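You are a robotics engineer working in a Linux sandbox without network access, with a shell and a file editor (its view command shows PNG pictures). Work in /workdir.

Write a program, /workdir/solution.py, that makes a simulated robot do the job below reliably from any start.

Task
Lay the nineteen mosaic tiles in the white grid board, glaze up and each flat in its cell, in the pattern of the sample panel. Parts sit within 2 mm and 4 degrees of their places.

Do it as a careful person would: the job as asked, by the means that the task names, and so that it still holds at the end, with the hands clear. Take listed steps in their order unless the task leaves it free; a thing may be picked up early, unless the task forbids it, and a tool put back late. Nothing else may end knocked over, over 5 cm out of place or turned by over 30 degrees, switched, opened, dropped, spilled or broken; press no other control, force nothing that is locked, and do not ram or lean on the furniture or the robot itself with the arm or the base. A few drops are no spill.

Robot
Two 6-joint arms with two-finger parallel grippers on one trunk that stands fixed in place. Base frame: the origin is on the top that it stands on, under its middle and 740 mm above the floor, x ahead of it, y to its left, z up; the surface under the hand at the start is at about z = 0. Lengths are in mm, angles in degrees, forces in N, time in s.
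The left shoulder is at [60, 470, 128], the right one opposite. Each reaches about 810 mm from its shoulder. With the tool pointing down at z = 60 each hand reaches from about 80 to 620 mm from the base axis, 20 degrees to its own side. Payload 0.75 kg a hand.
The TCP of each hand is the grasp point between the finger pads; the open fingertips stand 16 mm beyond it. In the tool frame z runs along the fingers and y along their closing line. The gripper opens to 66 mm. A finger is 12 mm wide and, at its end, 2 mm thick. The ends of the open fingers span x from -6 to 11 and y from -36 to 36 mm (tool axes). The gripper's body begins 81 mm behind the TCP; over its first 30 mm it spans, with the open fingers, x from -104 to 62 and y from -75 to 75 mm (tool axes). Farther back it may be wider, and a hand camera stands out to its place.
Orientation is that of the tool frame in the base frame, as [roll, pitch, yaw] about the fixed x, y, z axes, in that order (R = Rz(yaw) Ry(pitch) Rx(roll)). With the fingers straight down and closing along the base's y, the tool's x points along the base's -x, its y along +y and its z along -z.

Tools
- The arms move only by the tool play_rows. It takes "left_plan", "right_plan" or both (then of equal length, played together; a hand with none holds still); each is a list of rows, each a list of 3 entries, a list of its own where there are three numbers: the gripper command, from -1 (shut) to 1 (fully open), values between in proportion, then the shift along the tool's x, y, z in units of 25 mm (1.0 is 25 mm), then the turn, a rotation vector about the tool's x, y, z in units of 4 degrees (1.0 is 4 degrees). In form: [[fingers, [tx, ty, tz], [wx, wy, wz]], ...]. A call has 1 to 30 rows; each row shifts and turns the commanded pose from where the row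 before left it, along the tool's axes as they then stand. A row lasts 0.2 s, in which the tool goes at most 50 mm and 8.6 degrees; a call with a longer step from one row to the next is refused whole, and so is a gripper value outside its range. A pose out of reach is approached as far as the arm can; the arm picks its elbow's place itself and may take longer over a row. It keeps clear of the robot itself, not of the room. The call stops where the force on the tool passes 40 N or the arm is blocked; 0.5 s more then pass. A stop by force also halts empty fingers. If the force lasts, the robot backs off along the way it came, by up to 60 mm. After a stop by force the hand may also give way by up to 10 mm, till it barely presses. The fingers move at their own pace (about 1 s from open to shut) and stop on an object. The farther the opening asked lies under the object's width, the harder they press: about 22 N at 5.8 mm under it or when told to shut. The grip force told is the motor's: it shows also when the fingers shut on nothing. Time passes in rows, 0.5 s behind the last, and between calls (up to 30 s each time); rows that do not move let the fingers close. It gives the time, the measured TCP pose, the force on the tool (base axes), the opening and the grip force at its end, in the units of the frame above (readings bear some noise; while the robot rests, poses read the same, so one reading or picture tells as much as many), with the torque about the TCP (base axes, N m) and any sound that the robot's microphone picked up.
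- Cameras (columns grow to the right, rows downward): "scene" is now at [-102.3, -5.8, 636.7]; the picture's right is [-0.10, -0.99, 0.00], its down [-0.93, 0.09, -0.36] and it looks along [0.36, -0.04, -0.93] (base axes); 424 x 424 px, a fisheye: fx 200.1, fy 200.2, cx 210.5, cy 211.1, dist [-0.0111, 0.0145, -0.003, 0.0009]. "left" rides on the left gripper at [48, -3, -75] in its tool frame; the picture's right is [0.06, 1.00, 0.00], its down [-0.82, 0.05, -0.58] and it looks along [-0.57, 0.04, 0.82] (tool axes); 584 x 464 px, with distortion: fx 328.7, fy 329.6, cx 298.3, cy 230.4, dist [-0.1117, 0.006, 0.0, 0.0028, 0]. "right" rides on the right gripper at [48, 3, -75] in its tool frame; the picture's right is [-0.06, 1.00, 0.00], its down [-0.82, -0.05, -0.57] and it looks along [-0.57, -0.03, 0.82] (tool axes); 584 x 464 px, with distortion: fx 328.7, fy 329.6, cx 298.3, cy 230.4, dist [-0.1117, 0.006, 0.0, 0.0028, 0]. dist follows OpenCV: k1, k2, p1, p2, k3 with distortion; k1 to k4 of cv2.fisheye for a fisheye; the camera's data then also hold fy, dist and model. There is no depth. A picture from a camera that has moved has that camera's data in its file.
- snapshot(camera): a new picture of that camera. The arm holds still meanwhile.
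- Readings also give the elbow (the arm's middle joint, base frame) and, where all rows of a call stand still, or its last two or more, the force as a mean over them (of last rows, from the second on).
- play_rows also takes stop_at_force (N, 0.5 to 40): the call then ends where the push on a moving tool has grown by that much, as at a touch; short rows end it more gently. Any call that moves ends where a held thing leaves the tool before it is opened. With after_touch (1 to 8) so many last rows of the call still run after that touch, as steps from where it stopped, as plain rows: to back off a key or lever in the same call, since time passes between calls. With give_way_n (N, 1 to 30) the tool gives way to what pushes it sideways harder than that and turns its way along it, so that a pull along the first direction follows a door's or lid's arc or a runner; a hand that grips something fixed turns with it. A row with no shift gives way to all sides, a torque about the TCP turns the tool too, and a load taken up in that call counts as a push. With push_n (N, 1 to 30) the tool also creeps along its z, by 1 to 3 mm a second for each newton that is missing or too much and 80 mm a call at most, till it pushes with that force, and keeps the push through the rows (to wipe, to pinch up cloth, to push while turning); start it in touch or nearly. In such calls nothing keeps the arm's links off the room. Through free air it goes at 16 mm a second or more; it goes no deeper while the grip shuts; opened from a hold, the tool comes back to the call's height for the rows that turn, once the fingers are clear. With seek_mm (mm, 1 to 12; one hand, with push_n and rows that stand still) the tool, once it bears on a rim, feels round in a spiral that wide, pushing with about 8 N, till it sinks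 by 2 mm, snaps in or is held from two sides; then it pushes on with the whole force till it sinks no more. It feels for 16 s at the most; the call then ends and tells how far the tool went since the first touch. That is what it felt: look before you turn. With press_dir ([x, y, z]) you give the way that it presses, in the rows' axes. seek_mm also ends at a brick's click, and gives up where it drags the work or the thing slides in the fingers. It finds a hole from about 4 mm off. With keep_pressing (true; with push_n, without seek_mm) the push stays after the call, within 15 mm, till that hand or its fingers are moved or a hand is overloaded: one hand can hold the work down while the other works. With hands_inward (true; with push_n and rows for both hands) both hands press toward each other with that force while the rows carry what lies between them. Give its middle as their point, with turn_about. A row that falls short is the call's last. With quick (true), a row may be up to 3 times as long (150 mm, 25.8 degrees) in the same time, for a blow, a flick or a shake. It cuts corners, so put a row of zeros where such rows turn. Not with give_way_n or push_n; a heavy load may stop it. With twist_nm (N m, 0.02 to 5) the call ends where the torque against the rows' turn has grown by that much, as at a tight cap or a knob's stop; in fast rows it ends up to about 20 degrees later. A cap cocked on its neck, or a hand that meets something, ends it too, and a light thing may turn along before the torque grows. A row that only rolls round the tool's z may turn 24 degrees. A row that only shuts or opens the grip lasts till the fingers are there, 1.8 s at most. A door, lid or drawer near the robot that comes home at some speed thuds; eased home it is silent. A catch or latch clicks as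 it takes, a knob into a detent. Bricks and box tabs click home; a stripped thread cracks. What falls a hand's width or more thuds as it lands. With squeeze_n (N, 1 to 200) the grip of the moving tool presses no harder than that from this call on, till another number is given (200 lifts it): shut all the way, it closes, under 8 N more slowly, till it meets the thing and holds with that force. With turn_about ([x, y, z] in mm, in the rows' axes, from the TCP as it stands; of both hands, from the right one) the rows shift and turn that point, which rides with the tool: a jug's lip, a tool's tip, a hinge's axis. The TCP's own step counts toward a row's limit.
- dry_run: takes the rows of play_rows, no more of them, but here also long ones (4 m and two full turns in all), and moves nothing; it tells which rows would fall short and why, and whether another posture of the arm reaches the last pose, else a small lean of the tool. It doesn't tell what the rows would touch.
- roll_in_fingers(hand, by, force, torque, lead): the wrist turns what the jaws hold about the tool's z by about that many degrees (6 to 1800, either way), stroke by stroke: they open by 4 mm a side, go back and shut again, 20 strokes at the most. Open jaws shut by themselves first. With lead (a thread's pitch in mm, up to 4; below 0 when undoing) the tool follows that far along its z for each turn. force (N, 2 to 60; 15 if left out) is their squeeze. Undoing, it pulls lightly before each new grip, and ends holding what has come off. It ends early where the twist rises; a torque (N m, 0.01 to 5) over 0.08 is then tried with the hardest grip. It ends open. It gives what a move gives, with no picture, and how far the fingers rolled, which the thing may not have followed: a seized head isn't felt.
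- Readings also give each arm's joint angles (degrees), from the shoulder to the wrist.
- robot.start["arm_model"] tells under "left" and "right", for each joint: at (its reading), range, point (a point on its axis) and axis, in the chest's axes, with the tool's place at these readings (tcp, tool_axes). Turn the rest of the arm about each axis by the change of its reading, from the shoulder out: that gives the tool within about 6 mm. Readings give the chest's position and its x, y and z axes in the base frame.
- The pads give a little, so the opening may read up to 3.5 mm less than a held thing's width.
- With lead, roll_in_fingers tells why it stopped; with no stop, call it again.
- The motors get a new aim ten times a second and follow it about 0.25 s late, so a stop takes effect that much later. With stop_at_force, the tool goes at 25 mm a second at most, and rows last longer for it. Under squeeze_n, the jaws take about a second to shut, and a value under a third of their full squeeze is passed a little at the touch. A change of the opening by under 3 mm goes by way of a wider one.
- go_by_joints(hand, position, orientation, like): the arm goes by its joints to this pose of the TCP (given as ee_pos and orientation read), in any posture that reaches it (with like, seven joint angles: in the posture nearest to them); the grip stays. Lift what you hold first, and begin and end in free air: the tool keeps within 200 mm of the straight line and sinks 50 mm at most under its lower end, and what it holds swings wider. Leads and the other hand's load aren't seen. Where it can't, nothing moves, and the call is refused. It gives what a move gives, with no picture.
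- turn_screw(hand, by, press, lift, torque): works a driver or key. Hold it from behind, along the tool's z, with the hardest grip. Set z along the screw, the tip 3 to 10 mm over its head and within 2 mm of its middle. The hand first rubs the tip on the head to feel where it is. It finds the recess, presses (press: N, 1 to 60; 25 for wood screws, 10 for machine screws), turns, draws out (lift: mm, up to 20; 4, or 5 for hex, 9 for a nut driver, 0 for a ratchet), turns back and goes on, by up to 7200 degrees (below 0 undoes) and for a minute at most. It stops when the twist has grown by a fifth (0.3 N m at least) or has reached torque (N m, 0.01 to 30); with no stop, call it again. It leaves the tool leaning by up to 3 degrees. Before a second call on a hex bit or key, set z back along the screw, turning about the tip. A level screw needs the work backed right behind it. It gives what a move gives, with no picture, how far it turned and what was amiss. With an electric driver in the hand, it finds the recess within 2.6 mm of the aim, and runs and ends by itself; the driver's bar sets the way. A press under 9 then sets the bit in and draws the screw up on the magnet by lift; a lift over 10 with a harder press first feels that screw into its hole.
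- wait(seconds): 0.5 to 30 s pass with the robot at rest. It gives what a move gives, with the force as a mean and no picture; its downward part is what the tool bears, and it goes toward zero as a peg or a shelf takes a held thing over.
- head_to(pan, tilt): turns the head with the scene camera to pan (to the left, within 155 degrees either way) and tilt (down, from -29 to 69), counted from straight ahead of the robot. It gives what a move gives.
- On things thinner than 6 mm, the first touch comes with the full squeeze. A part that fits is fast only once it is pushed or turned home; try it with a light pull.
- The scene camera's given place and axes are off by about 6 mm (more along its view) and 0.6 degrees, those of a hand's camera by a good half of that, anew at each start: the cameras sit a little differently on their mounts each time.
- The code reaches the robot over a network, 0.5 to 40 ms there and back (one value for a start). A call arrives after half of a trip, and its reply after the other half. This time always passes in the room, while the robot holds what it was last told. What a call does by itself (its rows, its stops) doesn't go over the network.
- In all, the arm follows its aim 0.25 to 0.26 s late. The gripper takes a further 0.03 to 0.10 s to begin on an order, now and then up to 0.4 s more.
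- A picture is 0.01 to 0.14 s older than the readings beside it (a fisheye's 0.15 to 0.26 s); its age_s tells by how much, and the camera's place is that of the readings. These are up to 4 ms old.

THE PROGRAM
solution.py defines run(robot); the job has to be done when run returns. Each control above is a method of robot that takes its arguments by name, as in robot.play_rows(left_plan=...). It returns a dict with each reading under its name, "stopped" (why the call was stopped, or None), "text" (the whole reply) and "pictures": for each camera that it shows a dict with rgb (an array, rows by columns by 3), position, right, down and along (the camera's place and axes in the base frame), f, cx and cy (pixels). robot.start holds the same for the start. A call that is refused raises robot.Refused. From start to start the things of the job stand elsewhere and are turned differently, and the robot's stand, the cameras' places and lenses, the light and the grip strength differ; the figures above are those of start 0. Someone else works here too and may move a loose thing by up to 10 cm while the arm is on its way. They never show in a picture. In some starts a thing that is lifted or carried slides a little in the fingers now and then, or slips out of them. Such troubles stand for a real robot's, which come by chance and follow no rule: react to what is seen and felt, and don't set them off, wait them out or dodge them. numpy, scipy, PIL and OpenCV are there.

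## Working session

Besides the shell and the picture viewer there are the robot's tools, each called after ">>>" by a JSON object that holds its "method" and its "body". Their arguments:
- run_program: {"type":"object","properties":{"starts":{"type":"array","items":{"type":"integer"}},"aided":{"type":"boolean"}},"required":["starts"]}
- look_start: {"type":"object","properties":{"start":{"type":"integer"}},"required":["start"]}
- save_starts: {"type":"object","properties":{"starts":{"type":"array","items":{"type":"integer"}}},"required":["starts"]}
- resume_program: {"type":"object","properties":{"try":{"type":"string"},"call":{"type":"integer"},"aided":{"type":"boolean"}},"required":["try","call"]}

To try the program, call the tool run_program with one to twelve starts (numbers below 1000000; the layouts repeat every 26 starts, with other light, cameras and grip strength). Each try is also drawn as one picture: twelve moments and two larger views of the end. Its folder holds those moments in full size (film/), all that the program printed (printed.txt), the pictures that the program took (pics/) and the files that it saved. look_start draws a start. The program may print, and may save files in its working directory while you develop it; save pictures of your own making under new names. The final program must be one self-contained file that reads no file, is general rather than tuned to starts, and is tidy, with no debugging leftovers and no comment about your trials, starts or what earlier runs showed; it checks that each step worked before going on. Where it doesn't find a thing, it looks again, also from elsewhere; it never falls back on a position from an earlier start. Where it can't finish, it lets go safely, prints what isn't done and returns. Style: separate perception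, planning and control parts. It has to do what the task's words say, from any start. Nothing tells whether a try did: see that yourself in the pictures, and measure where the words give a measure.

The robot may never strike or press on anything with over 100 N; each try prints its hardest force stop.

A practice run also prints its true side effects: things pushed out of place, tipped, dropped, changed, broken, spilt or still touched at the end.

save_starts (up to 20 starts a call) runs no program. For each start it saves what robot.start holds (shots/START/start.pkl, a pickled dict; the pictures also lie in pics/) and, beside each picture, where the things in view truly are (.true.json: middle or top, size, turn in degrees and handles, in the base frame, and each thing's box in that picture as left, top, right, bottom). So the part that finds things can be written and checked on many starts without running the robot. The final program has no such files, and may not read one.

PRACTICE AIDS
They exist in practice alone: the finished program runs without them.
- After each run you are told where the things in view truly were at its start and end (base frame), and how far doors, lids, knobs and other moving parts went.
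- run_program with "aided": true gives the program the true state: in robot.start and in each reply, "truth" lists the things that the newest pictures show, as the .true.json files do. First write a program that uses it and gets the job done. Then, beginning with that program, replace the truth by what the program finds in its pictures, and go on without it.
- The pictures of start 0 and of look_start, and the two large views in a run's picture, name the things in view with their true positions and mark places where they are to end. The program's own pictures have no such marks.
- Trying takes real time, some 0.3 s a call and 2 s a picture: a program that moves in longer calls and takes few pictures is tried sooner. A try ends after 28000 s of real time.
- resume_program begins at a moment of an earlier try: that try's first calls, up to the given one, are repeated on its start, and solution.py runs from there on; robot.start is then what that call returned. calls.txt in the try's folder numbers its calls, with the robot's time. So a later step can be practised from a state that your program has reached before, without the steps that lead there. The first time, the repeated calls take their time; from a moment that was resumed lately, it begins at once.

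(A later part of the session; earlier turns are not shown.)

View /workdir/v/a.png

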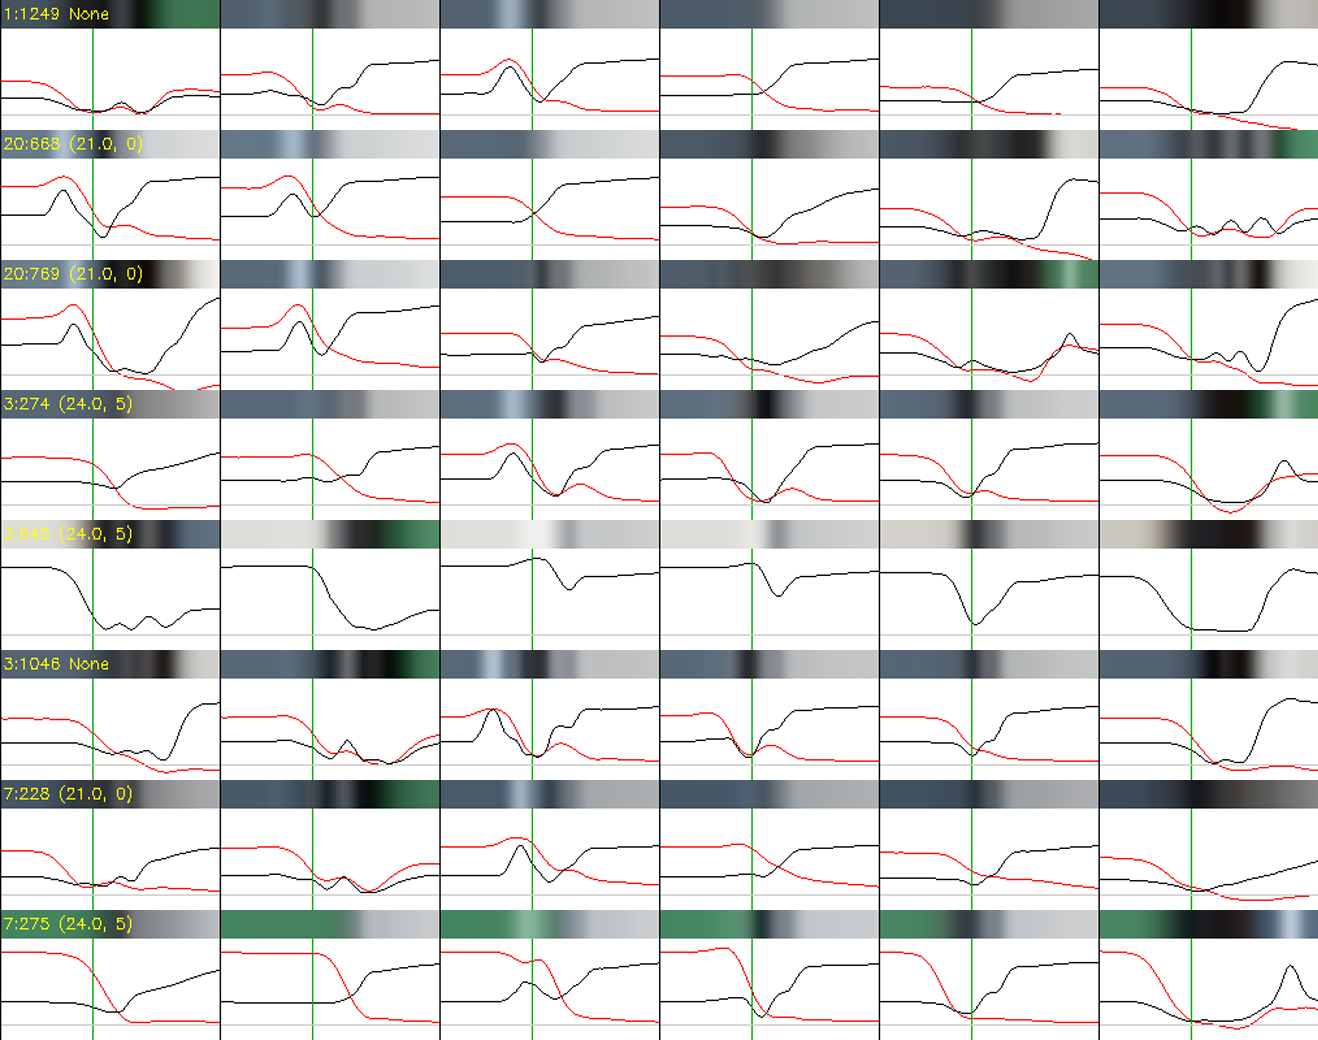

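```bash
cd /workdir && ls && wc -l src/*.py dev/logger.py && cat dev/build.sh && cat src/a_geometry.py src/b1_camera.py
```

```text
__pycache__
dev
pics
runs
shots
solution.py
src
src_v1
start0
v
  158 src/a_geometry.py
  196 src/b1_camera.py
  144 src/b2_models.py
  300 src/b3_search.py
  220 src/c_planning.py
  171 src/d_control.py
  456 src/e_task.py
   60 dev/logger.py
 1705 total
#!/bin/bash
cd /workdir
if [ "$1" = final ]; then cat src/*.py | grep -v '^ *trace(' > solution.py
else cat src/*.py dev/logger.py $@ > solution.py; fi
python3 -m py_compile solution.py && wc -l solution.py
import itertools
from collections import Counter
from dataclasses import dataclass, field, replace

import cv2
import numpy as np
from scipy.optimize import least_squares
from scipy.spatial.transform import Rotation

# ======================================================================
# Geometry. Lengths are in mm, angles in radians, poses are 4 x 4 matrices.
# ======================================================================

DEG = np.pi / 180
SIDES = ("left", "right")


def pose(position=(0, 0, 0), rotation=None):
    result = np.eye(4)
    result[:3, 3] = position
    if rotation is not None:
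        result[:3, :3] = rotation
    return result


def turn(axis, angle):
    """The pose that turns about the x, y or z axis (0, 1 or 2)."""
    i, j = (axis + 1) % 3, (axis + 2) % 3
    result = np.eye(4)
    result[i, i] = result[j, j] = np.cos(angle)
    result[j, i] = np.sin(angle)
    result[i, j] = -result[j, i]
    return result


def shift(x=0.0, y=0.0, z=0.0):
    return pose((x, y, z))


def inverse(frame):
    return pose(-frame[:3, :3].T @ frame[:3, 3], frame[:3, :3].T)


def apply(frame, points):
    return np.asarray(points, float) @ frame[:3, :3].T + frame[:3, 3]


def motion(vector):
    """The pose of a shift (first three numbers) and a rotation vector (last three)."""
    return pose(vector[:3], cv2.Rodrigues(np.array(vector[3:], float))[0])


def rotation_vector(rotation):
    return Rotation.from_matrix(rotation[:3, :3]).as_rotvec()


def difference(target, origin):
    """Shift and rotation vector, in the outer axes, that lead from origin to target."""
    return np.r_[target[:3, 3] - origin[:3, 3], rotation_vector(target[:3, :3] @ origin[:3, :3].T)]


def wrap(angle, period=2 * np.pi):
    return (angle + period / 2) % period - period / 2


def unit(vectors):
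    return vectors / (np.linalg.norm(vectors, axis=-1, keepdims=True) + 1e-12)


def yaw_of(frame):
    return np.arctan2(-frame[0, 1], frame[1, 1])


def tilt_of(frame):
    return np.arccos(min(1.0, abs(frame[2, 2])))


def tool_down(position, yaw, pitch=0.0):
    """A tool that points down, its camera facing along yaw; pitch lifts the camera."""
    return pose(position) @ turn(2, yaw) @ turn(1, np.pi + pitch)


class Kinematics:
    """Closed-form model of one arm: waist, shoulder, elbow and a three-joint wrist."""

    UPPER, ELBOW_OFFSET, FOREARM, HAND = 300.0, 60.0, 300.0, 199.7
    LOW = np.array([-170, -98, 28, -80, 14, -166]) * DEG
    HIGH = np.array([170, 66, 170, 80, 120, 166]) * DEG

    def __init__(self, shoulder):
        self.shoulder = np.array(shoulder, float)

    def forward(self, q):
        return (pose(self.shoulder) @ turn(2, q[0]) @ turn(1, q[1])
                @ shift(self.ELBOW_OFFSET, 0, self.UPPER) @ turn(1, q[2] - np.pi / 2)
                @ shift(self.FOREARM) @ turn(0, q[3]) @ turn(1, q[4]) @ turn(0, q[5])
                @ shift(self.HAND) @ turn(1, np.pi / 2))

    def joints(self, tool):
        """Joint angles for a tool pose; the arm is stretched if the pose is too far."""
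        wrist = tool[:3, 3] - self.HAND * tool[:3, 2] - self.shoulder
        radius, span = np.hypot(wrist[0], wrist[1]), np.linalg.norm(wrist)
        upper = np.hypot(self.UPPER, self.ELBOW_OFFSET)
        bend = (upper ** 2 + span ** 2 - self.FOREARM ** 2) / (2 * upper * span)
        lean = np.arctan2(radius, wrist[2]) - np.arccos(np.clip(bend, -1, 1))
        waist = np.arctan2(wrist[1], wrist[0])
        shoulder = lean - np.arctan2(self.ELBOW_OFFSET, self.UPPER)
        forearm = np.arctan2(radius - upper * np.sin(lean), wrist[2] - upper * np.cos(lean))
        w = (turn(2, waist) @ turn(1, forearm - np.pi / 2)).T[:3, :3] @ (tool @ turn(1, -np.pi / 2))[:3, :3]
        return np.array([waist, shoulder, forearm - shoulder, np.arctan2(w[1, 0], -w[2, 0]),
                         np.arccos(np.clip(w[0, 0], -1, 1)), np.arctan2(w[0, 1], w[0, 2])])

    def leeway(self, q):
        """How far the joint that is nearest to its limit can still turn."""
        return min((q - self.LOW).min(), (self.HIGH - q).min())

    def jacobian(self, q, point):
        """Motion of a point of the tool, and the tool's turn, for each joint."""
        at = self.forward(q) @ point
        return np.column_stack([difference(self.forward(q + 1e-5 * e) @ point, at) / 1e-5 for e in np.eye(6)])

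    def levers(self, q):
        """Level distances (m) from the shoulder, elbow and wrist to the tool."""
        hand = self.HAND * (np.cos(q[4]) * np.sin(q[1] + q[2]) + np.sin(q[4]) * np.cos(q[3]) * np.cos(q[1] + q[2]))
        forearm = self.FOREARM * np.sin(q[1] + q[2])
        upper = self.UPPER * np.sin(q[1]) + self.ELBOW_OFFSET * np.cos(q[1])
        return np.array([upper, forearm, hand]) / 1000

    def error(self, q, terms):
        """True minus read joint angles, from six offsets and the give of three joints under gravity."""
        upper, forearm, hand = self.levers(q)
        give = terms[6:] * [upper + 0.6 * forearm + 0.3 * hand, forearm + 0.5 * hand, hand]
        return terms[:6] + [0, give[0], give[1], 0, give[2], 0]

    def polar(self, tool):
        """Azimuth, radius and height about the shoulder, and the tool's yaw from that azimuth."""
        x, y, _ = tool[:3, 3] - self.shoulder
        azimuth, roll = np.arctan2(y, x), self.joints(tool)[5]
        return np.array([azimuth, np.hypot(x, y), tool[2, 3], wrap(yaw_of(tool) - azimuth + roll) - roll])

    def from_polar(self, azimuth, radius, z, yaw):
        return shift(*self.shoulder[:2]) @ turn(2, azimuth) @ shift(radius, 0, z) @ turn(2, yaw)

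    def sweep(self, start, end, step, angle_step=6 * DEG):
        """Poses from start to end on a spiral about the shoulder, without winding the wrist up."""
        a, b = self.polar(start), self.polar(end)
        lean_a, lean_b = (turn(2, -yaw_of(t))[:3, :3] @ t[:3, :3] for t in (start, end))
        lean = rotation_vector(lean_b @ lean_a.T)
        d = b - a
        length = np.linalg.norm([d[0] * max(a[1], b[1]), d[1], d[2]])
        angle = np.hypot(max(abs(d[0] + d[3]), abs(d[3])), np.linalg.norm(lean))
        count = int(1.2 * max(length / step, angle / angle_step)) + 1
        shares = np.arange(1, count + 1) / count
        return [self.from_polar(*(a + t * d)) @ motion(np.r_[0, 0, 0, t * lean]) @ pose(rotation=lean_a)
                for t in shares - 0.1 * np.sin(2 * np.pi * shares)]

    def elbow(self, q):
        return apply(pose(self.shoulder) @ turn(2, q[0]) @ turn(1, q[1]), (0, 0, self.UPPER))


# ======================================================================
# Perception: pictures and the fitting of edge models to them
# ======================================================================

class View:
    """A picture with its lens and the pose of its camera; cast is the camera's tint on white things."""

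    def __init__(self, picture, cast=1.0):
        self.rgb = np.ascontiguousarray(np.divide(picture["rgb"], cast), dtype=np.float32)
        self.smooth = cv2.GaussianBlur(self.rgb, (0, 0), 0.7)
        self.height, self.width = self.rgb.shape[:2]
        self.focal = np.array([picture["f"], picture.get("fy", picture["f"])])
        self.centre = np.array([picture["cx"], picture["cy"]])
        self.fisheye = picture.get("model") == "fisheye"
        self.distortion = np.array(picture.get("dist", np.zeros(5)), float)
        u, _, v = np.linalg.svd(np.column_stack([picture[k] for k in ("right", "down", "along")]))
        self.camera = pose(picture["position"], u @ v)
        self.hidden = np.zeros((self.height, self.width), np.uint8)

    def pixels(self, points):
        """Pixels of points that are given in the camera's own frame."""
        x, y, z = points[..., 0], points[..., 1], points[..., 2]
        if self.fisheye:
            radius = np.hypot(x, y) + 1e-9
            angle = np.arctan2(radius, z)
            scale = angle * np.polyval(np.r_[self.distortion[::-1], 1], angle ** 2) / radius
            return np.stack([x * scale, y * scale], -1) * self.focal + self.centre
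        k1, k2, p1, p2, k3 = self.distortion
        x, y = x / np.maximum(z, 1.0), y / np.maximum(z, 1.0)
        r2 = np.minimum(x * x + y * y, 2.5)
        scale = 1 + r2 * (k1 + r2 * (k2 + r2 * k3))
        bent = np.stack([x * scale + 2 * p1 * x * y + p2 * (r2 + 2 * x * x),
                         y * scale + p1 * (r2 + 2 * y * y) + 2 * p2 * x * y], -1)
        return bent * self.focal + self.centre

    def project(self, points, frame=np.eye(4)):
        return self.pixels(apply(inverse(self.camera) @ frame, points))

    def rays(self, pixels):
        """Directions, in the base frame, in which pixels look."""
        matrix = np.array([[self.focal[0], 0, self.centre[0]], [0, self.focal[1], self.centre[1]], [0, 0, 1]])
        undistort = cv2.fisheye.undistortPoints if self.fisheye else cv2.undistortPoints
        flat = undistort(np.array(pixels, float).reshape(-1, 1, 2), matrix, self.distortion)[:, 0]
        return unit(np.c_[flat, np.ones(len(flat))]) @ self.camera[:3, :3].T

    def onto_level(self, pixels, z):
        rays, eye = self.rays(pixels), self.camera[:3, 3]
        return eye + rays * ((z - eye[2]) / np.minimum(rays[:, 2], -0.05))[:, None]

    def sample(self, pixels, image=None, border=cv2.BORDER_REPLICATE):
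        image = self.smooth if image is None else image
        grid = np.clip(pixels, -9999, 9999).astype(np.float32)
        grid = grid.reshape(-1, grid.shape[-2], 2)
        values = cv2.remap(image, grid[..., 0], grid[..., 1], cv2.INTER_LINEAR, borderMode=border)
        return values.reshape(pixels.shape[:-1] + image.shape[2:])

    def sees(self, pixels, hidden=None):
        hidden = self.hidden if hidden is None else hidden
        column, row = np.round(np.clip(pixels, -9999, 9999)).astype(int).reshape(-1, 2).T
        inside = (column > 2) & (row > 2) & (column < self.width - 3) & (row < self.height - 3)
        free = hidden[np.clip(row, 0, self.height - 1), np.clip(column, 0, self.width - 1)] == 0
        return (inside & free).reshape(pixels.shape[:-1])

    def hide(self, outline, frame, margin, mask=None):
        """Marks the picture of a convex body as hidden."""
        mask = self.hidden if mask is None else mask
        points = apply(inverse(self.camera) @ frame, outline)
        if points[:, 2].min() > 5:
            hull = cv2.convexHull(np.round(np.clip(self.pixels(points), -4000, 4000)).astype(np.int32))
            cv2.fillConvexPoly(mask, hull, 1)
            if margin:
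                cv2.polylines(mask, [hull], True, 1, 2 * margin)


STEP, FALL, BAND, RISE = range(4)
GREY = (1 / 3, 1 / 3, 1 / 3)


@dataclass
class Edges:
    """Points on the edges of a model. Going outward the picture changes in any way (STEP), loses
    a tint (FALL), turns brighter (RISE), or lacks the tint from the inner to the outer point (BAND)."""
    inner: np.ndarray
    outer: np.ndarray
    along: np.ndarray
    outward: np.ndarray
    kind: np.ndarray
    tint: np.ndarray
    label: np.ndarray
    slack: np.ndarray

    @classmethod
    def of(cls, inner, along, outward, kind, outer=None, tint=GREY, label=0, slack=0.0):
        count = len(inner)
        rows = [np.broadcast_to(a, (count, 3)) for a in (inner, inner if outer is None else outer, along, outward)]
        return cls(*rows, np.broadcast_to(kind, count), np.broadcast_to(tint, (count, 3)),
                   np.broadcast_to(label, count), np.broadcast_to(slack, count))

    @classmethod
    def join(cls, parts):
        return cls(*(np.concatenate(column) for column in zip(*(vars(p).values() for p in parts))))

    def __getitem__(self, index):
        return Edges(*(column[index] for column in vars(self).values()))

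    def __len__(self):
        return len(self.inner)

    def moved(self, frame):
        rotation = frame[:3, :3].T
        return Edges(apply(frame, self.inner), apply(frame, self.outer), self.along @ rotation,
                     self.outward @ rotation, self.kind, self.tint, self.label, self.slack)


@dataclass
class Fit:
    frame: np.ndarray
    edges: Edges
    support: np.ndarray
    covariance: np.ndarray

    @property
    def score(self):
        return float(self.support.mean()) if len(self.support) else 0.0


def edge_response(view, frame, edges, reach):
    """For each edge point: its pixel, its outward normal, and how well the picture shows that
    kind of edge at each offset along the normal."""
    at = view.project(edges.inner, frame)
    tangent = unit(view.project(edges.inner + edges.along, frame) - at)
    normal = tangent[:, ::-1] * [1, -1]
    normal *= np.sign(np.sum(normal * (view.project(edges.inner + edges.outward, frame) - at), 1))[:, None]
    band = np.clip(np.sum(normal * (view.project(edges.outer, frame) - at), 1), 0, 30)
    offsets = np.arange(-reach, reach + 0.01, 0.5)

    def slope(start):
        across = at[:, None] + normal[:, None] * (start[:, None] + np.arange(-reach - 1, reach + 1.01, 0.5))[..., None]
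        colours = np.mean([view.sample(across + k * tangent[:, None]) for k in (-2, 0, 2)], 0)
        return colours[:, 4:] - colours[:, :-4], (colours[:, 4:] + colours[:, :-4]) / 2

    spread = np.where(edges.kind == BAND, np.maximum(2.6 - band, 0) / 2, 0)
    change, level = slope(-spread)
    fall = -np.sum(change * edges.tint[:, None], 2) / (level.mean(2) + 30)
    chroma = change - level * (change.sum(2) / (level.sum(2) + 1))[..., None]
    step = np.sqrt(np.mean(change ** 2 + 3 * chroma ** 2, 2)) / (level.mean(2) + 30)
    change, level = slope(band + spread)
    rise = change.mean(2) / (level.mean(2) + 30)
    fall, rise = np.maximum(fall, 0), np.maximum(rise, 0)
    kind = edges.kind[:, None]
    dark_band = 0.7 * np.sqrt(fall * rise) + 0.25 * fall + 0.05 * rise
    strength = np.select([kind == STEP, kind == FALL, kind == BAND], [step, fall, dark_band], rise)
    return at, normal, offsets, strength


def best_offsets(offsets, strength, width):
    """The most likely peak of each response, and how distinct it is (0 to 1)."""
    peak = np.zeros_like(strength, bool)
    peak[:, 1:-1] = (strength[:, 1:-1] >= strength[:, :-2]) & (strength[:, 1:-1] > strength[:, 2:])
    liked = peak * np.sqrt(strength) * np.exp(-0.5 * (offsets / width) ** 2)
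    rows, k = np.arange(len(strength)), np.clip(liked.argmax(1), 1, len(offsets) - 2)
    before, top, after = (strength[rows, k + d] for d in (-1, 0, 1))
    fine = np.clip(0.5 * (before - after) / np.minimum(before - 2 * top + after, -1e-9), -0.5, 0.5)
    return offsets[k] + 0.5 * fine, peak[rows, k] * top ** 2 / (top ** 2 + 0.04 ** 2)


def fit_model(view, model, frame, spread, reaches, prior=None, pivot=np.eye(4)):
    """Moves a model so that its edges lie on the picture's. model(frame) gives the visible edges;
    spread holds the standard deviations of the prior pose, about the pivot in the model's frame."""
    prior = frame if prior is None else prior
    stiffness = np.diag(1 / np.square(spread))
    covariance = np.linalg.inv(stiffness)
    for reach in reaches:
        edges = model(frame)
        if len(edges) < 4:
            return Fit(frame, edges, np.zeros(len(edges)), covariance)
        at, normal, offsets, strength = edge_response(view, frame, edges, reach)
        offset, clarity = best_offsets(offsets, strength, 0.7 * reach)
        wanted = np.sum(at * normal, 1) + offset
        local = apply(inverse(pivot), edges.inner)
        frame = frame @ pivot
        slopes = np.column_stack([np.sum((view.project(local, frame @ motion(e * h)) - at) * normal, 1) / h
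                                  for e, h in zip(np.eye(6), [0.01] * 3 + [1e-4] * 3)])
        noise = np.hypot(1.0, edges.slack * np.linalg.norm(slopes[:, :3], axis=1))
        for scale in np.geomspace(max(reach / 2, 1.0), max(reach / 8, 0.8), 4):
            residual = wanted - np.sum(view.project(local, frame) * normal, 1)
            weight = clarity / (1 + (residual / (scale * noise)) ** 2) ** 1.5 / noise ** 2
            pull = inverse(frame) @ prior @ pivot
            covariance = np.linalg.inv(slopes.T @ (slopes * weight[:, None]) + stiffness)
            frame = frame @ motion(covariance @ (slopes.T @ (weight * residual)
                                                 + stiffness @ np.r_[pull[:3, 3], rotation_vector(pull)]))
        residual = wanted - np.sum(view.project(local, frame) * normal, 1)
        frame = frame @ inverse(pivot)
    return Fit(frame, edges, clarity * np.exp(-0.5 * (residual / (1.2 * noise)) ** 2), covariance)
```

```bash
cd /workdir && cat src/b2_models.py
```

```text
# ======================================================================
# Perception: the shapes of the fingers, a tile and the grid board
# ======================================================================

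FINGERTIP = np.array([4.4, 0.0, 16.0])      # middle of the fingers' ends, in the tool's frame
FINGERTIP_WIDTH = 10.0
FINGER_BACK = np.array([0.225, 0.38, -1.0])  # the edges of a finger, from its end toward the hand
FINGER_PALM = np.array([-0.335, 0.085, -1.0])

TILE_RADIUS = 25.5                           # middle to flat side
TILE_THICKNESS = 10.5                        # a tile's frame lies in the middle of its glazed top
GLAZE_DEPTH = 2.3
GLAZE_ROUNDING = 2.2
GLAZES = {"white": GREY, "green": (-0.8, 1.0, -0.2), "blue": (-1.2, 0.0, 1.2), "orange": (0.7, 0.1, -0.6)}

PITCH = 55.2                                 # the board's frame lies on the floor of its middle cell
BOARD_HALF = np.array([150.0, 140.0])
BOARD_FLOOR = 16.0
RIB = np.array([[-1.7, 0.0], [-0.5, 3.6], [0.5, 3.6], [1.7, 0.0]])

FLATS = np.array([[np.cos(a), np.sin(a), 0] for a in np.arange(6) * 60 * DEG])
UP = np.array([0.0, 0.0, 1.0])
CELLS = np.array([a * FLATS[0] + b * FLATS[1] for a in range(-2, 3) for b in range(-2, 3) if abs(a + b) <= 2]) * PITCH
NEIGHBOURS = [[next((j for j, other in enumerate(CELLS) if np.linalg.norm(cell + PITCH * flat - other) < 1), None)
               for flat in FLATS] for cell in CELLS]


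def hexagon(radius, z=0.0):
    return (FLATS + np.roll(FLATS, 1, 0)) * radius * 2 / 3 + z * UP


TILE_BODY = np.r_[hexagon(TILE_RADIUS), hexagon(TILE_RADIUS, -TILE_THICKNESS)]


def seat(cell):
    """Pose, in the board's frame, of a tile that lies in a cell."""
    return pose(CELLS[cell] + TILE_THICKNESS * UP)


def finger_corners(width, sign):
    half = FINGERTIP_WIDTH / 2
    return FINGERTIP + [half, sign * width / 2, 0], FINGERTIP + [-half, sign * width / 2, 0]


def finger_edges(width):
    parts, steps = [], (np.arange(8)[:, None] + 0.7) / 8.4
    for sign in (-1, 1):
        mirror = np.array([1, sign, 1])
        front, rear = finger_corners(width, sign)
        for start, run, outward in ((front + [0, 0.2 * sign, 0], 20 * FINGER_BACK, (1, 1, 0)),
                                    (front - [1, 0, 0], rear - front + [2, 0, 0], (0, -1, 0)),
                                    (rear, 25 * FINGER_PALM, (-1, -1, 0))):
            parts.append(Edges.of(start + steps * run * mirror, unit(run * mirror), mirror * outward, RISE))
    return Edges.join(parts)


def finger_outline(width, sign):
    mirror = np.array([1, sign, 1])
    front, rear = finger_corners(width, sign)
    back = np.array([0, 20, 40, 60, 80])[:, None]
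    return np.r_[front + back * FINGER_BACK * mirror, rear + back * FINGER_PALM * mirror,
                 [rear + [-20, sign * 45, -75]]]


def tile_edges(eye, colour, near_kind, count=7, slack=0.0):
    """The outline of a tile as seen from a point in its frame. A brown side that faces the eye shows
    as a BAND on the table, by its foot (RISE) in the air, and by its top (FALL) in the board."""
    side = np.repeat(np.arange(6), count)
    normal = FLATS[side]
    along = np.cross(UP, normal)
    rim = np.tile(np.linspace(-11, 11, count), 6)[:, None] * along + normal * TILE_RADIUS
    beyond = normal @ eye - TILE_RADIUS
    slant = np.arctan2(np.maximum(-beyond, 0), eye[2] + GLAZE_DEPTH)[:, None]
    top = rim - normal * GLAZE_ROUNDING * (1 - np.cos(slant)) + UP * (GLAZE_ROUNDING * np.sin(slant) - GLAZE_DEPTH)
    foot = rim - UP * TILE_THICKNESS
    inner = np.where(beyond[:, None] > 0, foot, top) if near_kind == RISE else top
    far_kind = FALL if near_kind == FALL and colour != "white" else STEP
    kind = np.where(beyond > 0.06 * eye[2], near_kind, far_kind)
    return Edges.of(inner, along, normal, kind, foot, GLAZES[colour], side, slack)


def rib_edges(eye, taken):
    """The ribs that have no tile beside them, as dark bands seen from a point in the board's frame."""
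    ribs = np.array([(i, k) for i in range(len(CELLS)) for k, j in enumerate(NEIGHBOURS[i])
                     if (j is None or j > i) and i not in taken and j not in taken], int).reshape(-1, 2)
    cell, side = np.repeat(ribs, 4, 0).T
    normal = FLATS[side]
    along = np.cross(UP, normal)
    middle = CELLS[cell] + normal * PITCH / 2 + along * np.tile([-9, -3, 3, 9], len(ribs))[:, None]
    bearing = (RIB[:, 0] - np.sum((eye - middle) * normal, 1)[:, None]) / (eye[2] - RIB[:, 1])
    first, last = RIB[bearing.argmin(1)], RIB[bearing.argmax(1)]
    return Edges.of(middle + normal * first[:, :1] + UP * first[:, 1:], along, normal, BAND,
                    middle + normal * last[:, :1] + UP * last[:, 1:], label=-1)


def rim_edges():
    parts = []
    for axis, sign in itertools.product((0, 1), (-1, 1)):
        outward, along = sign * np.eye(3)[axis], np.eye(3)[1 - axis]
        points = outward * (BOARD_HALF[axis] - 0.4) + np.linspace(-130, 130, 18)[:, None] * along
        parts.append(Edges.of(points, along, outward, STEP, label=-2, slack=0.8))
    return Edges.join(parts)


def board_edges(view, frame, laid, doubtful=()):
    """The visible edges of the board with its tiles (laid maps cells to colours)."""
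    eye = apply(inverse(frame), view.camera[:3, 3])
    covered = view.hidden.copy()
    for cell in [*laid, *doubtful]:
        view.hide(TILE_BODY, frame @ seat(cell), 3, covered)
    low = Edges.join([rib_edges(eye, {*laid, *doubtful}), rim_edges()])
    parts = [low[view.sees(view.project(low.inner, frame), covered) & view.sees(view.project(low.outer, frame), covered)]]
    for cell, colour in laid.items():
        rim = tile_edges(eye - seat(cell)[:3, 3], colour, FALL, 4, 0.35).moved(seat(cell))
        rim.label = np.full(len(rim), cell)
        parts.append(rim[view.sees(view.project(rim.inner, frame))])
    edges = Edges.join(parts)
    return edges[apply(inverse(view.camera) @ frame, edges.inner)[:, 2] > 30]


def fit_board(view, frame, laid, spread, reaches, doubtful=(), pivot=np.eye(4), prior=None):
    return fit_model(view, lambda f: board_edges(view, f, laid, doubtful), frame, spread, reaches, prior, pivot)


def fit_tile(view, frame, colour, spread, reaches, prior=None, near_kind=BAND):
    def model(f):
        edges = tile_edges(apply(inverse(f), view.camera[:3, 3]), colour, near_kind)
        return edges[view.sees(view.project(edges.inner, f))]
    return fit_model(view, model, frame, spread, reaches, prior)


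def fit_fingers(view, tool, width, spread=5.0):
    """Where the tool truly is in a hand camera's picture; the cameras sit loosely on their mounts."""
    edges = finger_edges(width)
    starts = [tool @ shift(0, y, z) for y, z in ((0, 0), (-4, 0), (4, 0), (0, -6), (0, 6))]
    fits = [fit_model(view, lambda f: edges, start, [spread] * 3 + [0.002] * 3, (20, 10, 5, 3), tool) for start in starts]
    return max(fits, key=lambda fit: fit.score)


def hide_fingers(view, tool, width, margin=5):
    for sign in (-1, 1):
        view.hide(finger_outline(width, sign), tool, margin)
```

```bash
cd /workdir && cat src/b3_search.py
```

```text
# ======================================================================
# Perception: finding the board, the sample panel and the loose tiles
# ======================================================================

PANEL = shift(z=146) @ turn(2, -90 * DEG) @ turn(0, 65 * DEG)   # the pattern's middle over the table
PANEL_BOX = np.array([[-158, -175, -200], [158, 190, 6]])
TILE_LEVEL = 18.0                                               # rough height of a loose tile's top
LEANING = 9 * DEG


@dataclass(eq=False)
class Tile:
    frame: np.ndarray
    colour: str
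    distance: float                                             # from the camera that saw it
    clutter: np.ndarray                                         # how occupied each flat side looks
    setbacks: list = field(default_factory=list)

    @property
    def place(self):
        return self.frame[:3, 3]


def contrast(view):
    """Near 1 where a line or a border runs through the picture, near 0 on plain surfaces."""
    logs = np.log(view.rgb + 20)
    variance = cv2.GaussianBlur(logs ** 2, (0, 0), 0.9) - cv2.GaussianBlur(logs, (0, 0), 0.9) ** 2
    return np.tanh(np.sqrt(np.maximum(variance, 0).mean(2)) / 0.1)


def lattice_pattern():
    """Points on the joints of the nineteen hexagons, and points inside them."""
    joints = np.array([cell + flat * PITCH / 2 + np.cross(UP, flat) * along
                       for cell in CELLS for flat in FLATS for along in (-8, 8)])
    return np.unique(joints.round(1) + 0.0, axis=0), np.concatenate([CELLS + 8 * flat for flat in FLATS[::2]])


def best_place(view, lines, plain, corners, yaws, step=3.0):
    """The place and yaw on the table at which a pattern of lines and plain spots shows best."""
    points = np.r_[lines, plain]
    weights = np.r_[np.full(len(lines), 1 / len(lines)), np.full(len(plain), -1 / len(plain))]
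    heights = np.round(points[:, 2] / 2) * 2
    margin = int(np.linalg.norm(points[:, :2], axis=1).max() / step) + 2
    rows, columns = ((np.subtract(corners[1], corners[0])) / step).astype(int)
    grid = np.dstack(np.mgrid[-margin:rows + margin, -margin:columns + margin]) * step + corners[0]
    image = contrast(view)
    plans = {z: view.sample(view.project(np.dstack([grid, np.full(grid.shape[:2], z)])), image) for z in set(heights)}
    best = -np.inf, None
    for yaw in yaws:
        cells = np.round(apply(turn(2, yaw), points)[:, :2] / step).astype(int) + margin
        score = sum(np.float32(w) * plans[z][i:i + rows, j:j + columns] for w, z, (i, j) in zip(weights, heights, cells))
        if score.max() > best[0]:
            i, j = np.unravel_index(score.argmax(), score.shape)
            best = float(score.max()), shift(*grid[i + margin, j + margin]) @ turn(2, yaw)
    return best


def find_board(view, yaws):
    """The board's rough pose in the scene camera's picture, or None."""
    joints, inside = lattice_pattern()
    signs = np.array(list(itertools.product((-1, 1), (-1, 1), (0,))))
    margins = np.concatenate([signs * spot for spot in ((105, 115, 0), (132, 120, 0), (132, 85, 0))])
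    lines, plain = np.r_[joints, rim_edges().inner[::2]], np.r_[inside, margins]
    score, frame = best_place(view, lines + (BOARD_FLOOR + 2) * UP, plain + BOARD_FLOOR * UP,
                              ((130, -320), (600, 320)), yaws)
    return frame @ shift(z=BOARD_FLOOR) if score > 0.2 else None


def find_panel(view):
    """The pose of the sample panel's pattern in the scene camera's picture, or None."""
    joints, inside = lattice_pattern()
    score, frame = best_place(view, apply(PANEL, joints), apply(PANEL, inside),
                              ((380, -380), (760, 380)), np.arange(-24, 25, 2) * DEG)
    return frame @ PANEL if score > 0.2 else None


def face_colour(view, frame, radius=13):
    pixels = view.project(np.r_[hexagon(radius), hexagon(radius / 2), [np.zeros(3)]], frame)
    seen = view.sees(pixels)
    return np.median(view.sample(pixels)[seen if seen.any() else ~seen], 0)


def glaze_of(colour, white):
    """Names a glaze; white is how a white thing would look in its place."""
    red, green, blue = colour / white
    if red > 1.45 * green and red > 2.2 * blue:
        return "orange"
    if green > 1.22 * red and green > 1.08 * blue:
        return "green"
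    return "blue" if blue > 1.22 * red or green < 0.56 else "white"


def read_pattern(view, panel):
    """The glaze of each cell of the sample panel."""
    colours = np.array([face_colour(view, panel @ pose(cell)) for cell in CELLS])
    white = colours[colours.min(1).argmax()]
    return [glaze_of(colour, white) for colour in colours]


def plain_patches(view):
    """Outlines, in pixels, of even and convex patches of about a tile's size."""
    logs = np.log(cv2.GaussianBlur(view.rgb, (0, 0), 1.0) + 20)
    grey = logs.mean(2, keepdims=True)
    channels = np.dstack([grey, 1.5 * (logs - grey)])
    slope = np.sqrt(np.sum(cv2.Sobel(channels, -1, 1, 0) ** 2 + cv2.Sobel(channels, -1, 0, 1) ** 2, 2)) / 8
    for limit in (0.05, 0.032, 0.02, 0.013, 0.009):
        even = cv2.morphologyEx(((slope < limit) & (view.hidden == 0)).astype(np.uint8), cv2.MORPH_OPEN, np.ones((5, 5)))
        contours, tree = cv2.findContours(even, cv2.RETR_CCOMP, cv2.CHAIN_APPROX_SIMPLE)
        for contour, links in zip(contours, tree[0] if contours else ()):
            area, hull = cv2.contourArea(contour), cv2.convexHull(contour)
            if links[3] < 0 and area > 150 and area > 0.8 * cv2.contourArea(hull):
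                outline = hull[:, 0].astype(float)
                outline += 3 * unit(outline - outline.mean(0))
                if 800 < cv2.contourArea(view.onto_level(outline, TILE_LEVEL)[:, :2].astype(np.float32)) < 4200:
                    yield outline


def tile_guesses(view, outline):
    """Poses of a tile with this outline: lying flat, and the two ways of leaning."""
    ground = view.onto_level(outline, TILE_LEVEL)[:, :2]
    moments = cv2.moments(ground.astype(np.float32))
    middle = np.array([moments["m10"], moments["m01"]]) / moments["m00"]
    spreads, axes = np.linalg.eigh(np.array([[moments["mu20"], moments["mu11"]], [moments["mu11"], moments["mu02"]]]))
    stretch = axes * np.sqrt(spreads / moments["m00"]) @ axes.T / (0.527 * TILE_RADIUS)
    angles = np.arange(72) * 5 * DEG
    extent = ((ground - middle) @ np.linalg.inv(stretch) @ [np.cos(angles), np.sin(angles)]).max(0)
    flat = pose((*middle, TILE_LEVEL)) @ turn(2, np.angle(-extent @ np.exp(6j * angles)) / 6)
    corners = hexagon(TILE_RADIUS)
    shown = np.c_[(corners @ flat[:3, :3].T)[:, :2] @ stretch + middle, np.full(6, TILE_LEVEL)]
    shown = apply(inverse(view.camera), shown)
    _, turns, _, _ = cv2.solvePnPGeneric(corners, shown[:, :2] / shown[:, 2:], np.eye(3), None, flags=cv2.SOLVEPNP_IPPE)
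    leaning = [pose(flat[:3, 3], view.camera[:3, :3] @ cv2.Rodrigues(t)[0]) for t in turns]
    return flat, [frame for frame in leaning if frame[2, 2] > np.cos(50 * DEG)]


def levelled(frame):
    return pose(frame[:3, 3]) @ turn(2, yaw_of(frame))


def best_tile_fit(view, guesses, colour, spread):
    """Fits a loose tile, which lies flat unless leaning explains its outline clearly better."""
    scale = view.focal[0] / np.linalg.norm(guesses[0][:3, 3] - view.camera[:3, 3])
    reaches = np.geomspace(max(1.5 * spread * scale, 5), 3, 5)
    flat = fit_tile(view, levelled(guesses[0]), colour, [8, 8, 8, 1.2 * DEG, 1.2 * DEG, 0.3], reaches)
    free = max((fit_tile(view, guess, colour, [8, 8, 8, 0.25, 0.25, 0.3], reaches) for guess in guesses),
               key=lambda fit: fit.score)
    if tilt_of(free.frame) < LEANING:
        flat = max(flat, fit_tile(view, levelled(free.frame), colour, [8, 8, 8, 1.2 * DEG, 1.2 * DEG, 0.3], (4, 3, 3)),
                   key=lambda fit: fit.score)
        return flat if free.score < flat.score + 0.12 else free
    return flat if free.score < flat.score + 0.04 else free


def is_tile(fit):
    sides = [fit.support[fit.edges.label == side] for side in range(6)]
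    clear = sum(len(side) >= 3 and side.mean() > 0.45 for side in sides)
    return fit.score > 0.62 and clear >= 5 and tilt_of(fit.frame) < 48 * DEG and -8 < fit.frame[2, 3] < 55


def surroundings(view, frame):
    """Colours beside each flat side of a tile, where a finger would come down."""
    spots = np.array([[flat * out + np.cross(UP, flat) * along + 3 * UP for out in (35, 39) for along in (-6, 0, 6)]
                      for flat in FLATS])
    pixels = view.project(spots, frame)
    return view.sample(pixels), view.sees(pixels)


def glaze_seen(view, frame, cast):
    colours, seen = surroundings(view, frame)
    ground = np.percentile((colours[seen] / cast).max(1), 75) if seen.any() else 150.0
    return glaze_of(face_colour(view, frame), cast * ground * 1.1)


def describe(view, frame, colour):
    colours, seen = surroundings(view, frame)
    logs = np.log(colours + 20)
    strange = np.linalg.norm(logs - np.median(logs.reshape(-1, 3), 0), axis=2) * seen
    return Tile(frame, colour, np.linalg.norm(frame[:3, 3] - view.camera[:3, 3]), np.minimum(strange.mean(1), 0.8))


def find_tiles(view, cast, wanted=lambda frame, colour: True):
    """The tiles in a hand camera's picture; cast is the camera's tint on white things."""
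    found = []
    for outline in plain_patches(view):
        flat, leaning = tile_guesses(view, outline)
        place = flat[:3, 3]
        near = [(fit, colour) for fit, colour in found if np.linalg.norm(fit.frame[:2, 3] - place[:2]) < 22]
        if np.linalg.norm(place - view.camera[:3, 3]) > 520 or any(fit.score > 0.85 for fit, _ in near):
            continue
        colour = glaze_seen(view, flat, cast)
        if not wanted(flat, colour):
            continue
        fit = best_tile_fit(view, [flat] + leaning, colour, 3)
        if is_tile(fit) and wanted(fit.frame, colour) and all(fit.score > other.score for other, _ in near):
            found = [pair for pair in found if not any(pair[0] is other for other, _ in near)] + [(fit, colour)]
    return [describe(view, fit.frame, colour) for fit, colour in found]


def refit_tile(view, frame, colour, spread):
    """Fits a loose tile near a known pose; None if it isn't there."""
    fit = best_tile_fit(view, [frame], colour, spread)
    return fit.frame if is_tile(fit) and np.linalg.norm(fit.frame[:3, 3] - frame[:3, 3]) < 3 * spread + 3 else None


def fit_held(view, tool, held, colour, settled):
    """Pose of the tile in the fingers, which square it up but let it slide and swing; or None.
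    A settled pose is kept unless the picture shows that the tile has moved."""
    def attempt(slide, swing, reaches):
        start = tool @ shift(*slide) @ held @ motion(np.r_[0, 0, 0, held[1, :3] * swing])
        return fit_tile(view, start, colour, [3, 3, 3, 0.1, 0.1, 0.04], reaches, near_kind=RISE)

    if settled:
        fit = fit_tile(view, tool @ held, colour, [0.15] * 3 + [0.003] * 3, (3, 3), near_kind=RISE)
        trace('held kept', round(fit.score, 2), difference(fit.frame, tool @ held)[:3])
        if fit.score > 0.66 and np.linalg.norm(difference(fit.frame, tool @ held)[:3]) < 0.35:
            return held
    fit = attempt((0, 0, 0), 0, (8, 5, 3, 3))
    if fit.score < 0.85:
        starts = itertools.product(((0, 0, 0), (-6, 0, 0), (6, 0, 0), (0, 0, 4)), (0, -0.25, 0.25))
        fit = max([fit] + [attempt(*start, (14, 8, 5, 3, 3)) for start in starts], key=lambda fit: fit.score)
    trace('held fit', round(fit.score, 2), len(fit.edges))
    return inverse(tool) @ fit.frame if fit.score > 0.6 and len(fit.edges) > 24 else None


def locate_board(view, guess, laid, radius, doubtful=()):
    """The board's exact pose, searched for within a radius of a guess; or None."""
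    def attempt(start, rough):
        scale = view.focal[0] / (view.camera[2, 3] - BOARD_FLOOR) / 1.3
        spread = [rough] * 3 + [rough * 0.003 + 0.01] * 3
        reaches = np.geomspace(max(rough * scale, 4), 3, 5 if rough > 3 else 2)
        return fit_board(view, start, laid, spread, reaches, doubtful, pivot)

    def merit(fit):
        return (fit.support.sum() + 3) / (len(fit.edges) + 10)

    pivot = pose(apply(inverse(guess), view.onto_level([view.centre], BOARD_FLOOR)[0]) * [1, 1, 0])
    fit = attempt(guess, 5)
    if fit.score < 0.8 or radius > 15:
        starts = [cell * 0.26 for cell in CELLS if np.linalg.norm(cell) * 0.26 <= max(radius, 15)]
        fit = max([fit] + [attempt(guess @ pose(start), 11) for start in starts], key=merit)
    for _ in range(3):
        rival = max((attempt(fit.frame @ pose(PITCH * flat), 1) for flat in FLATS), key=merit)
        if merit(rival) < merit(fit) + 0.02:
            break
        fit = rival
    fit = attempt(fit.frame, 2)
    offset = np.linalg.norm((fit.frame @ pivot)[:3, 3] - (guess @ pivot)[:3, 3])
    trace('board fit', round(fit.score, 2), len(fit.edges), 'rival', round(merit(rival) - merit(fit), 2), 'offset', round(offset, 1))
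    return fit if fit.score > 0.62 and len(fit.edges) > 40 and offset < radius + 10 else None


def belongs_to_board(view, board, laid, frame, colour):
    """Whether what looks like a tile is an empty cell, or a tile that has been laid."""
    eye, seen = apply(inverse(board), [view.camera[:3, 3], frame[:3, 3]])
    for cell, middle in enumerate(CELLS):
        level = TILE_THICKNESS if cell in laid else 1.5
        hit = eye + (seen - eye) * (eye[2] - level) / (eye[2] - seen[2])
        if np.linalg.norm(hit[:2] - middle[:2]) < 8 and colour == laid.get(cell, "white"):
            return abs(wrap(yaw_of(frame) - yaw_of(board), 60 * DEG)) < 8 * DEG
    return False


def seating(view, board, cell, colour):
    """The pose of a tile relative to its seat, in a picture from above; None if no tile is near it."""
    place = board @ seat(cell)
    fit = fit_tile(view, place, colour, [2, 2, 0.2, 0.004, 0.004, 0.05], (4, 3, 3), place, FALL)
    trace('seat fit', cell, colour, round(fit.score, 2), (inverse(place) @ fit.frame)[:3, 3])
    if fit.score < 0.9:
        rivals = [fit_tile(view, place @ pose(start), colour, [4, 4, 2, 0.06, 0.06, 0.1], (7, 4, 3, 3), near_kind=FALL)
                  for start in 3 * FLATS + 2 * UP]
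        rival = max(rivals, key=lambda fit: fit.score)
        trace('seat rival', round(rival.score, 2), (inverse(place) @ rival.frame)[:3, 3], rotation_vector(inverse(place) @ rival.frame) / DEG)
        fit = rival if rival.score > fit.score + 0.1 else fit
    return inverse(place) @ fit.frame if fit.score > 0.55 and len(fit.edges) > 30 else None


def is_seated(offset, play):
    return np.linalg.norm(offset[:3, 3]) < play and np.linalg.norm(rotation_vector(offset)) < 3 * DEG


def calibrate(sightings, board):
    """Each arm's joint errors, and the board's pose, from sightings of the board. A sighting is
    (side, kinematics, joints as read, pose of the tool in the board's frame)."""
    joint_spread = np.array([1.5, 0.8, 0.8, 3.0, 1.2, 3.0, 1.0, 1.0, 1.0]) * DEG
    spread = np.r_[joint_spread, joint_spread, 10, 10, 1.2 * DEG]
    noise = np.array([0.6] * 3 + [0.2 * DEG] * 3)

    def unpack(scaled):
        values = scaled * spread
        return dict(zip(SIDES, values[:18].reshape(2, 9))), board @ shift(*values[18:20]) @ turn(2, values[20])

    def residuals(scaled):
        errors, frame = unpack(scaled)
        return np.r_[np.ravel([difference(frame @ tool, kin.forward(q + kin.error(q, errors[side]))) / noise
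                               for side, kin, q, tool in sightings]), scaled]

    result = least_squares(residuals, np.zeros(len(spread)), loss="soft_l1", f_scale=2.0, xtol=1e-4, ftol=1e-4)
    return (*unpack(result.x), np.abs(result.fun[:-len(spread)]).max())
```

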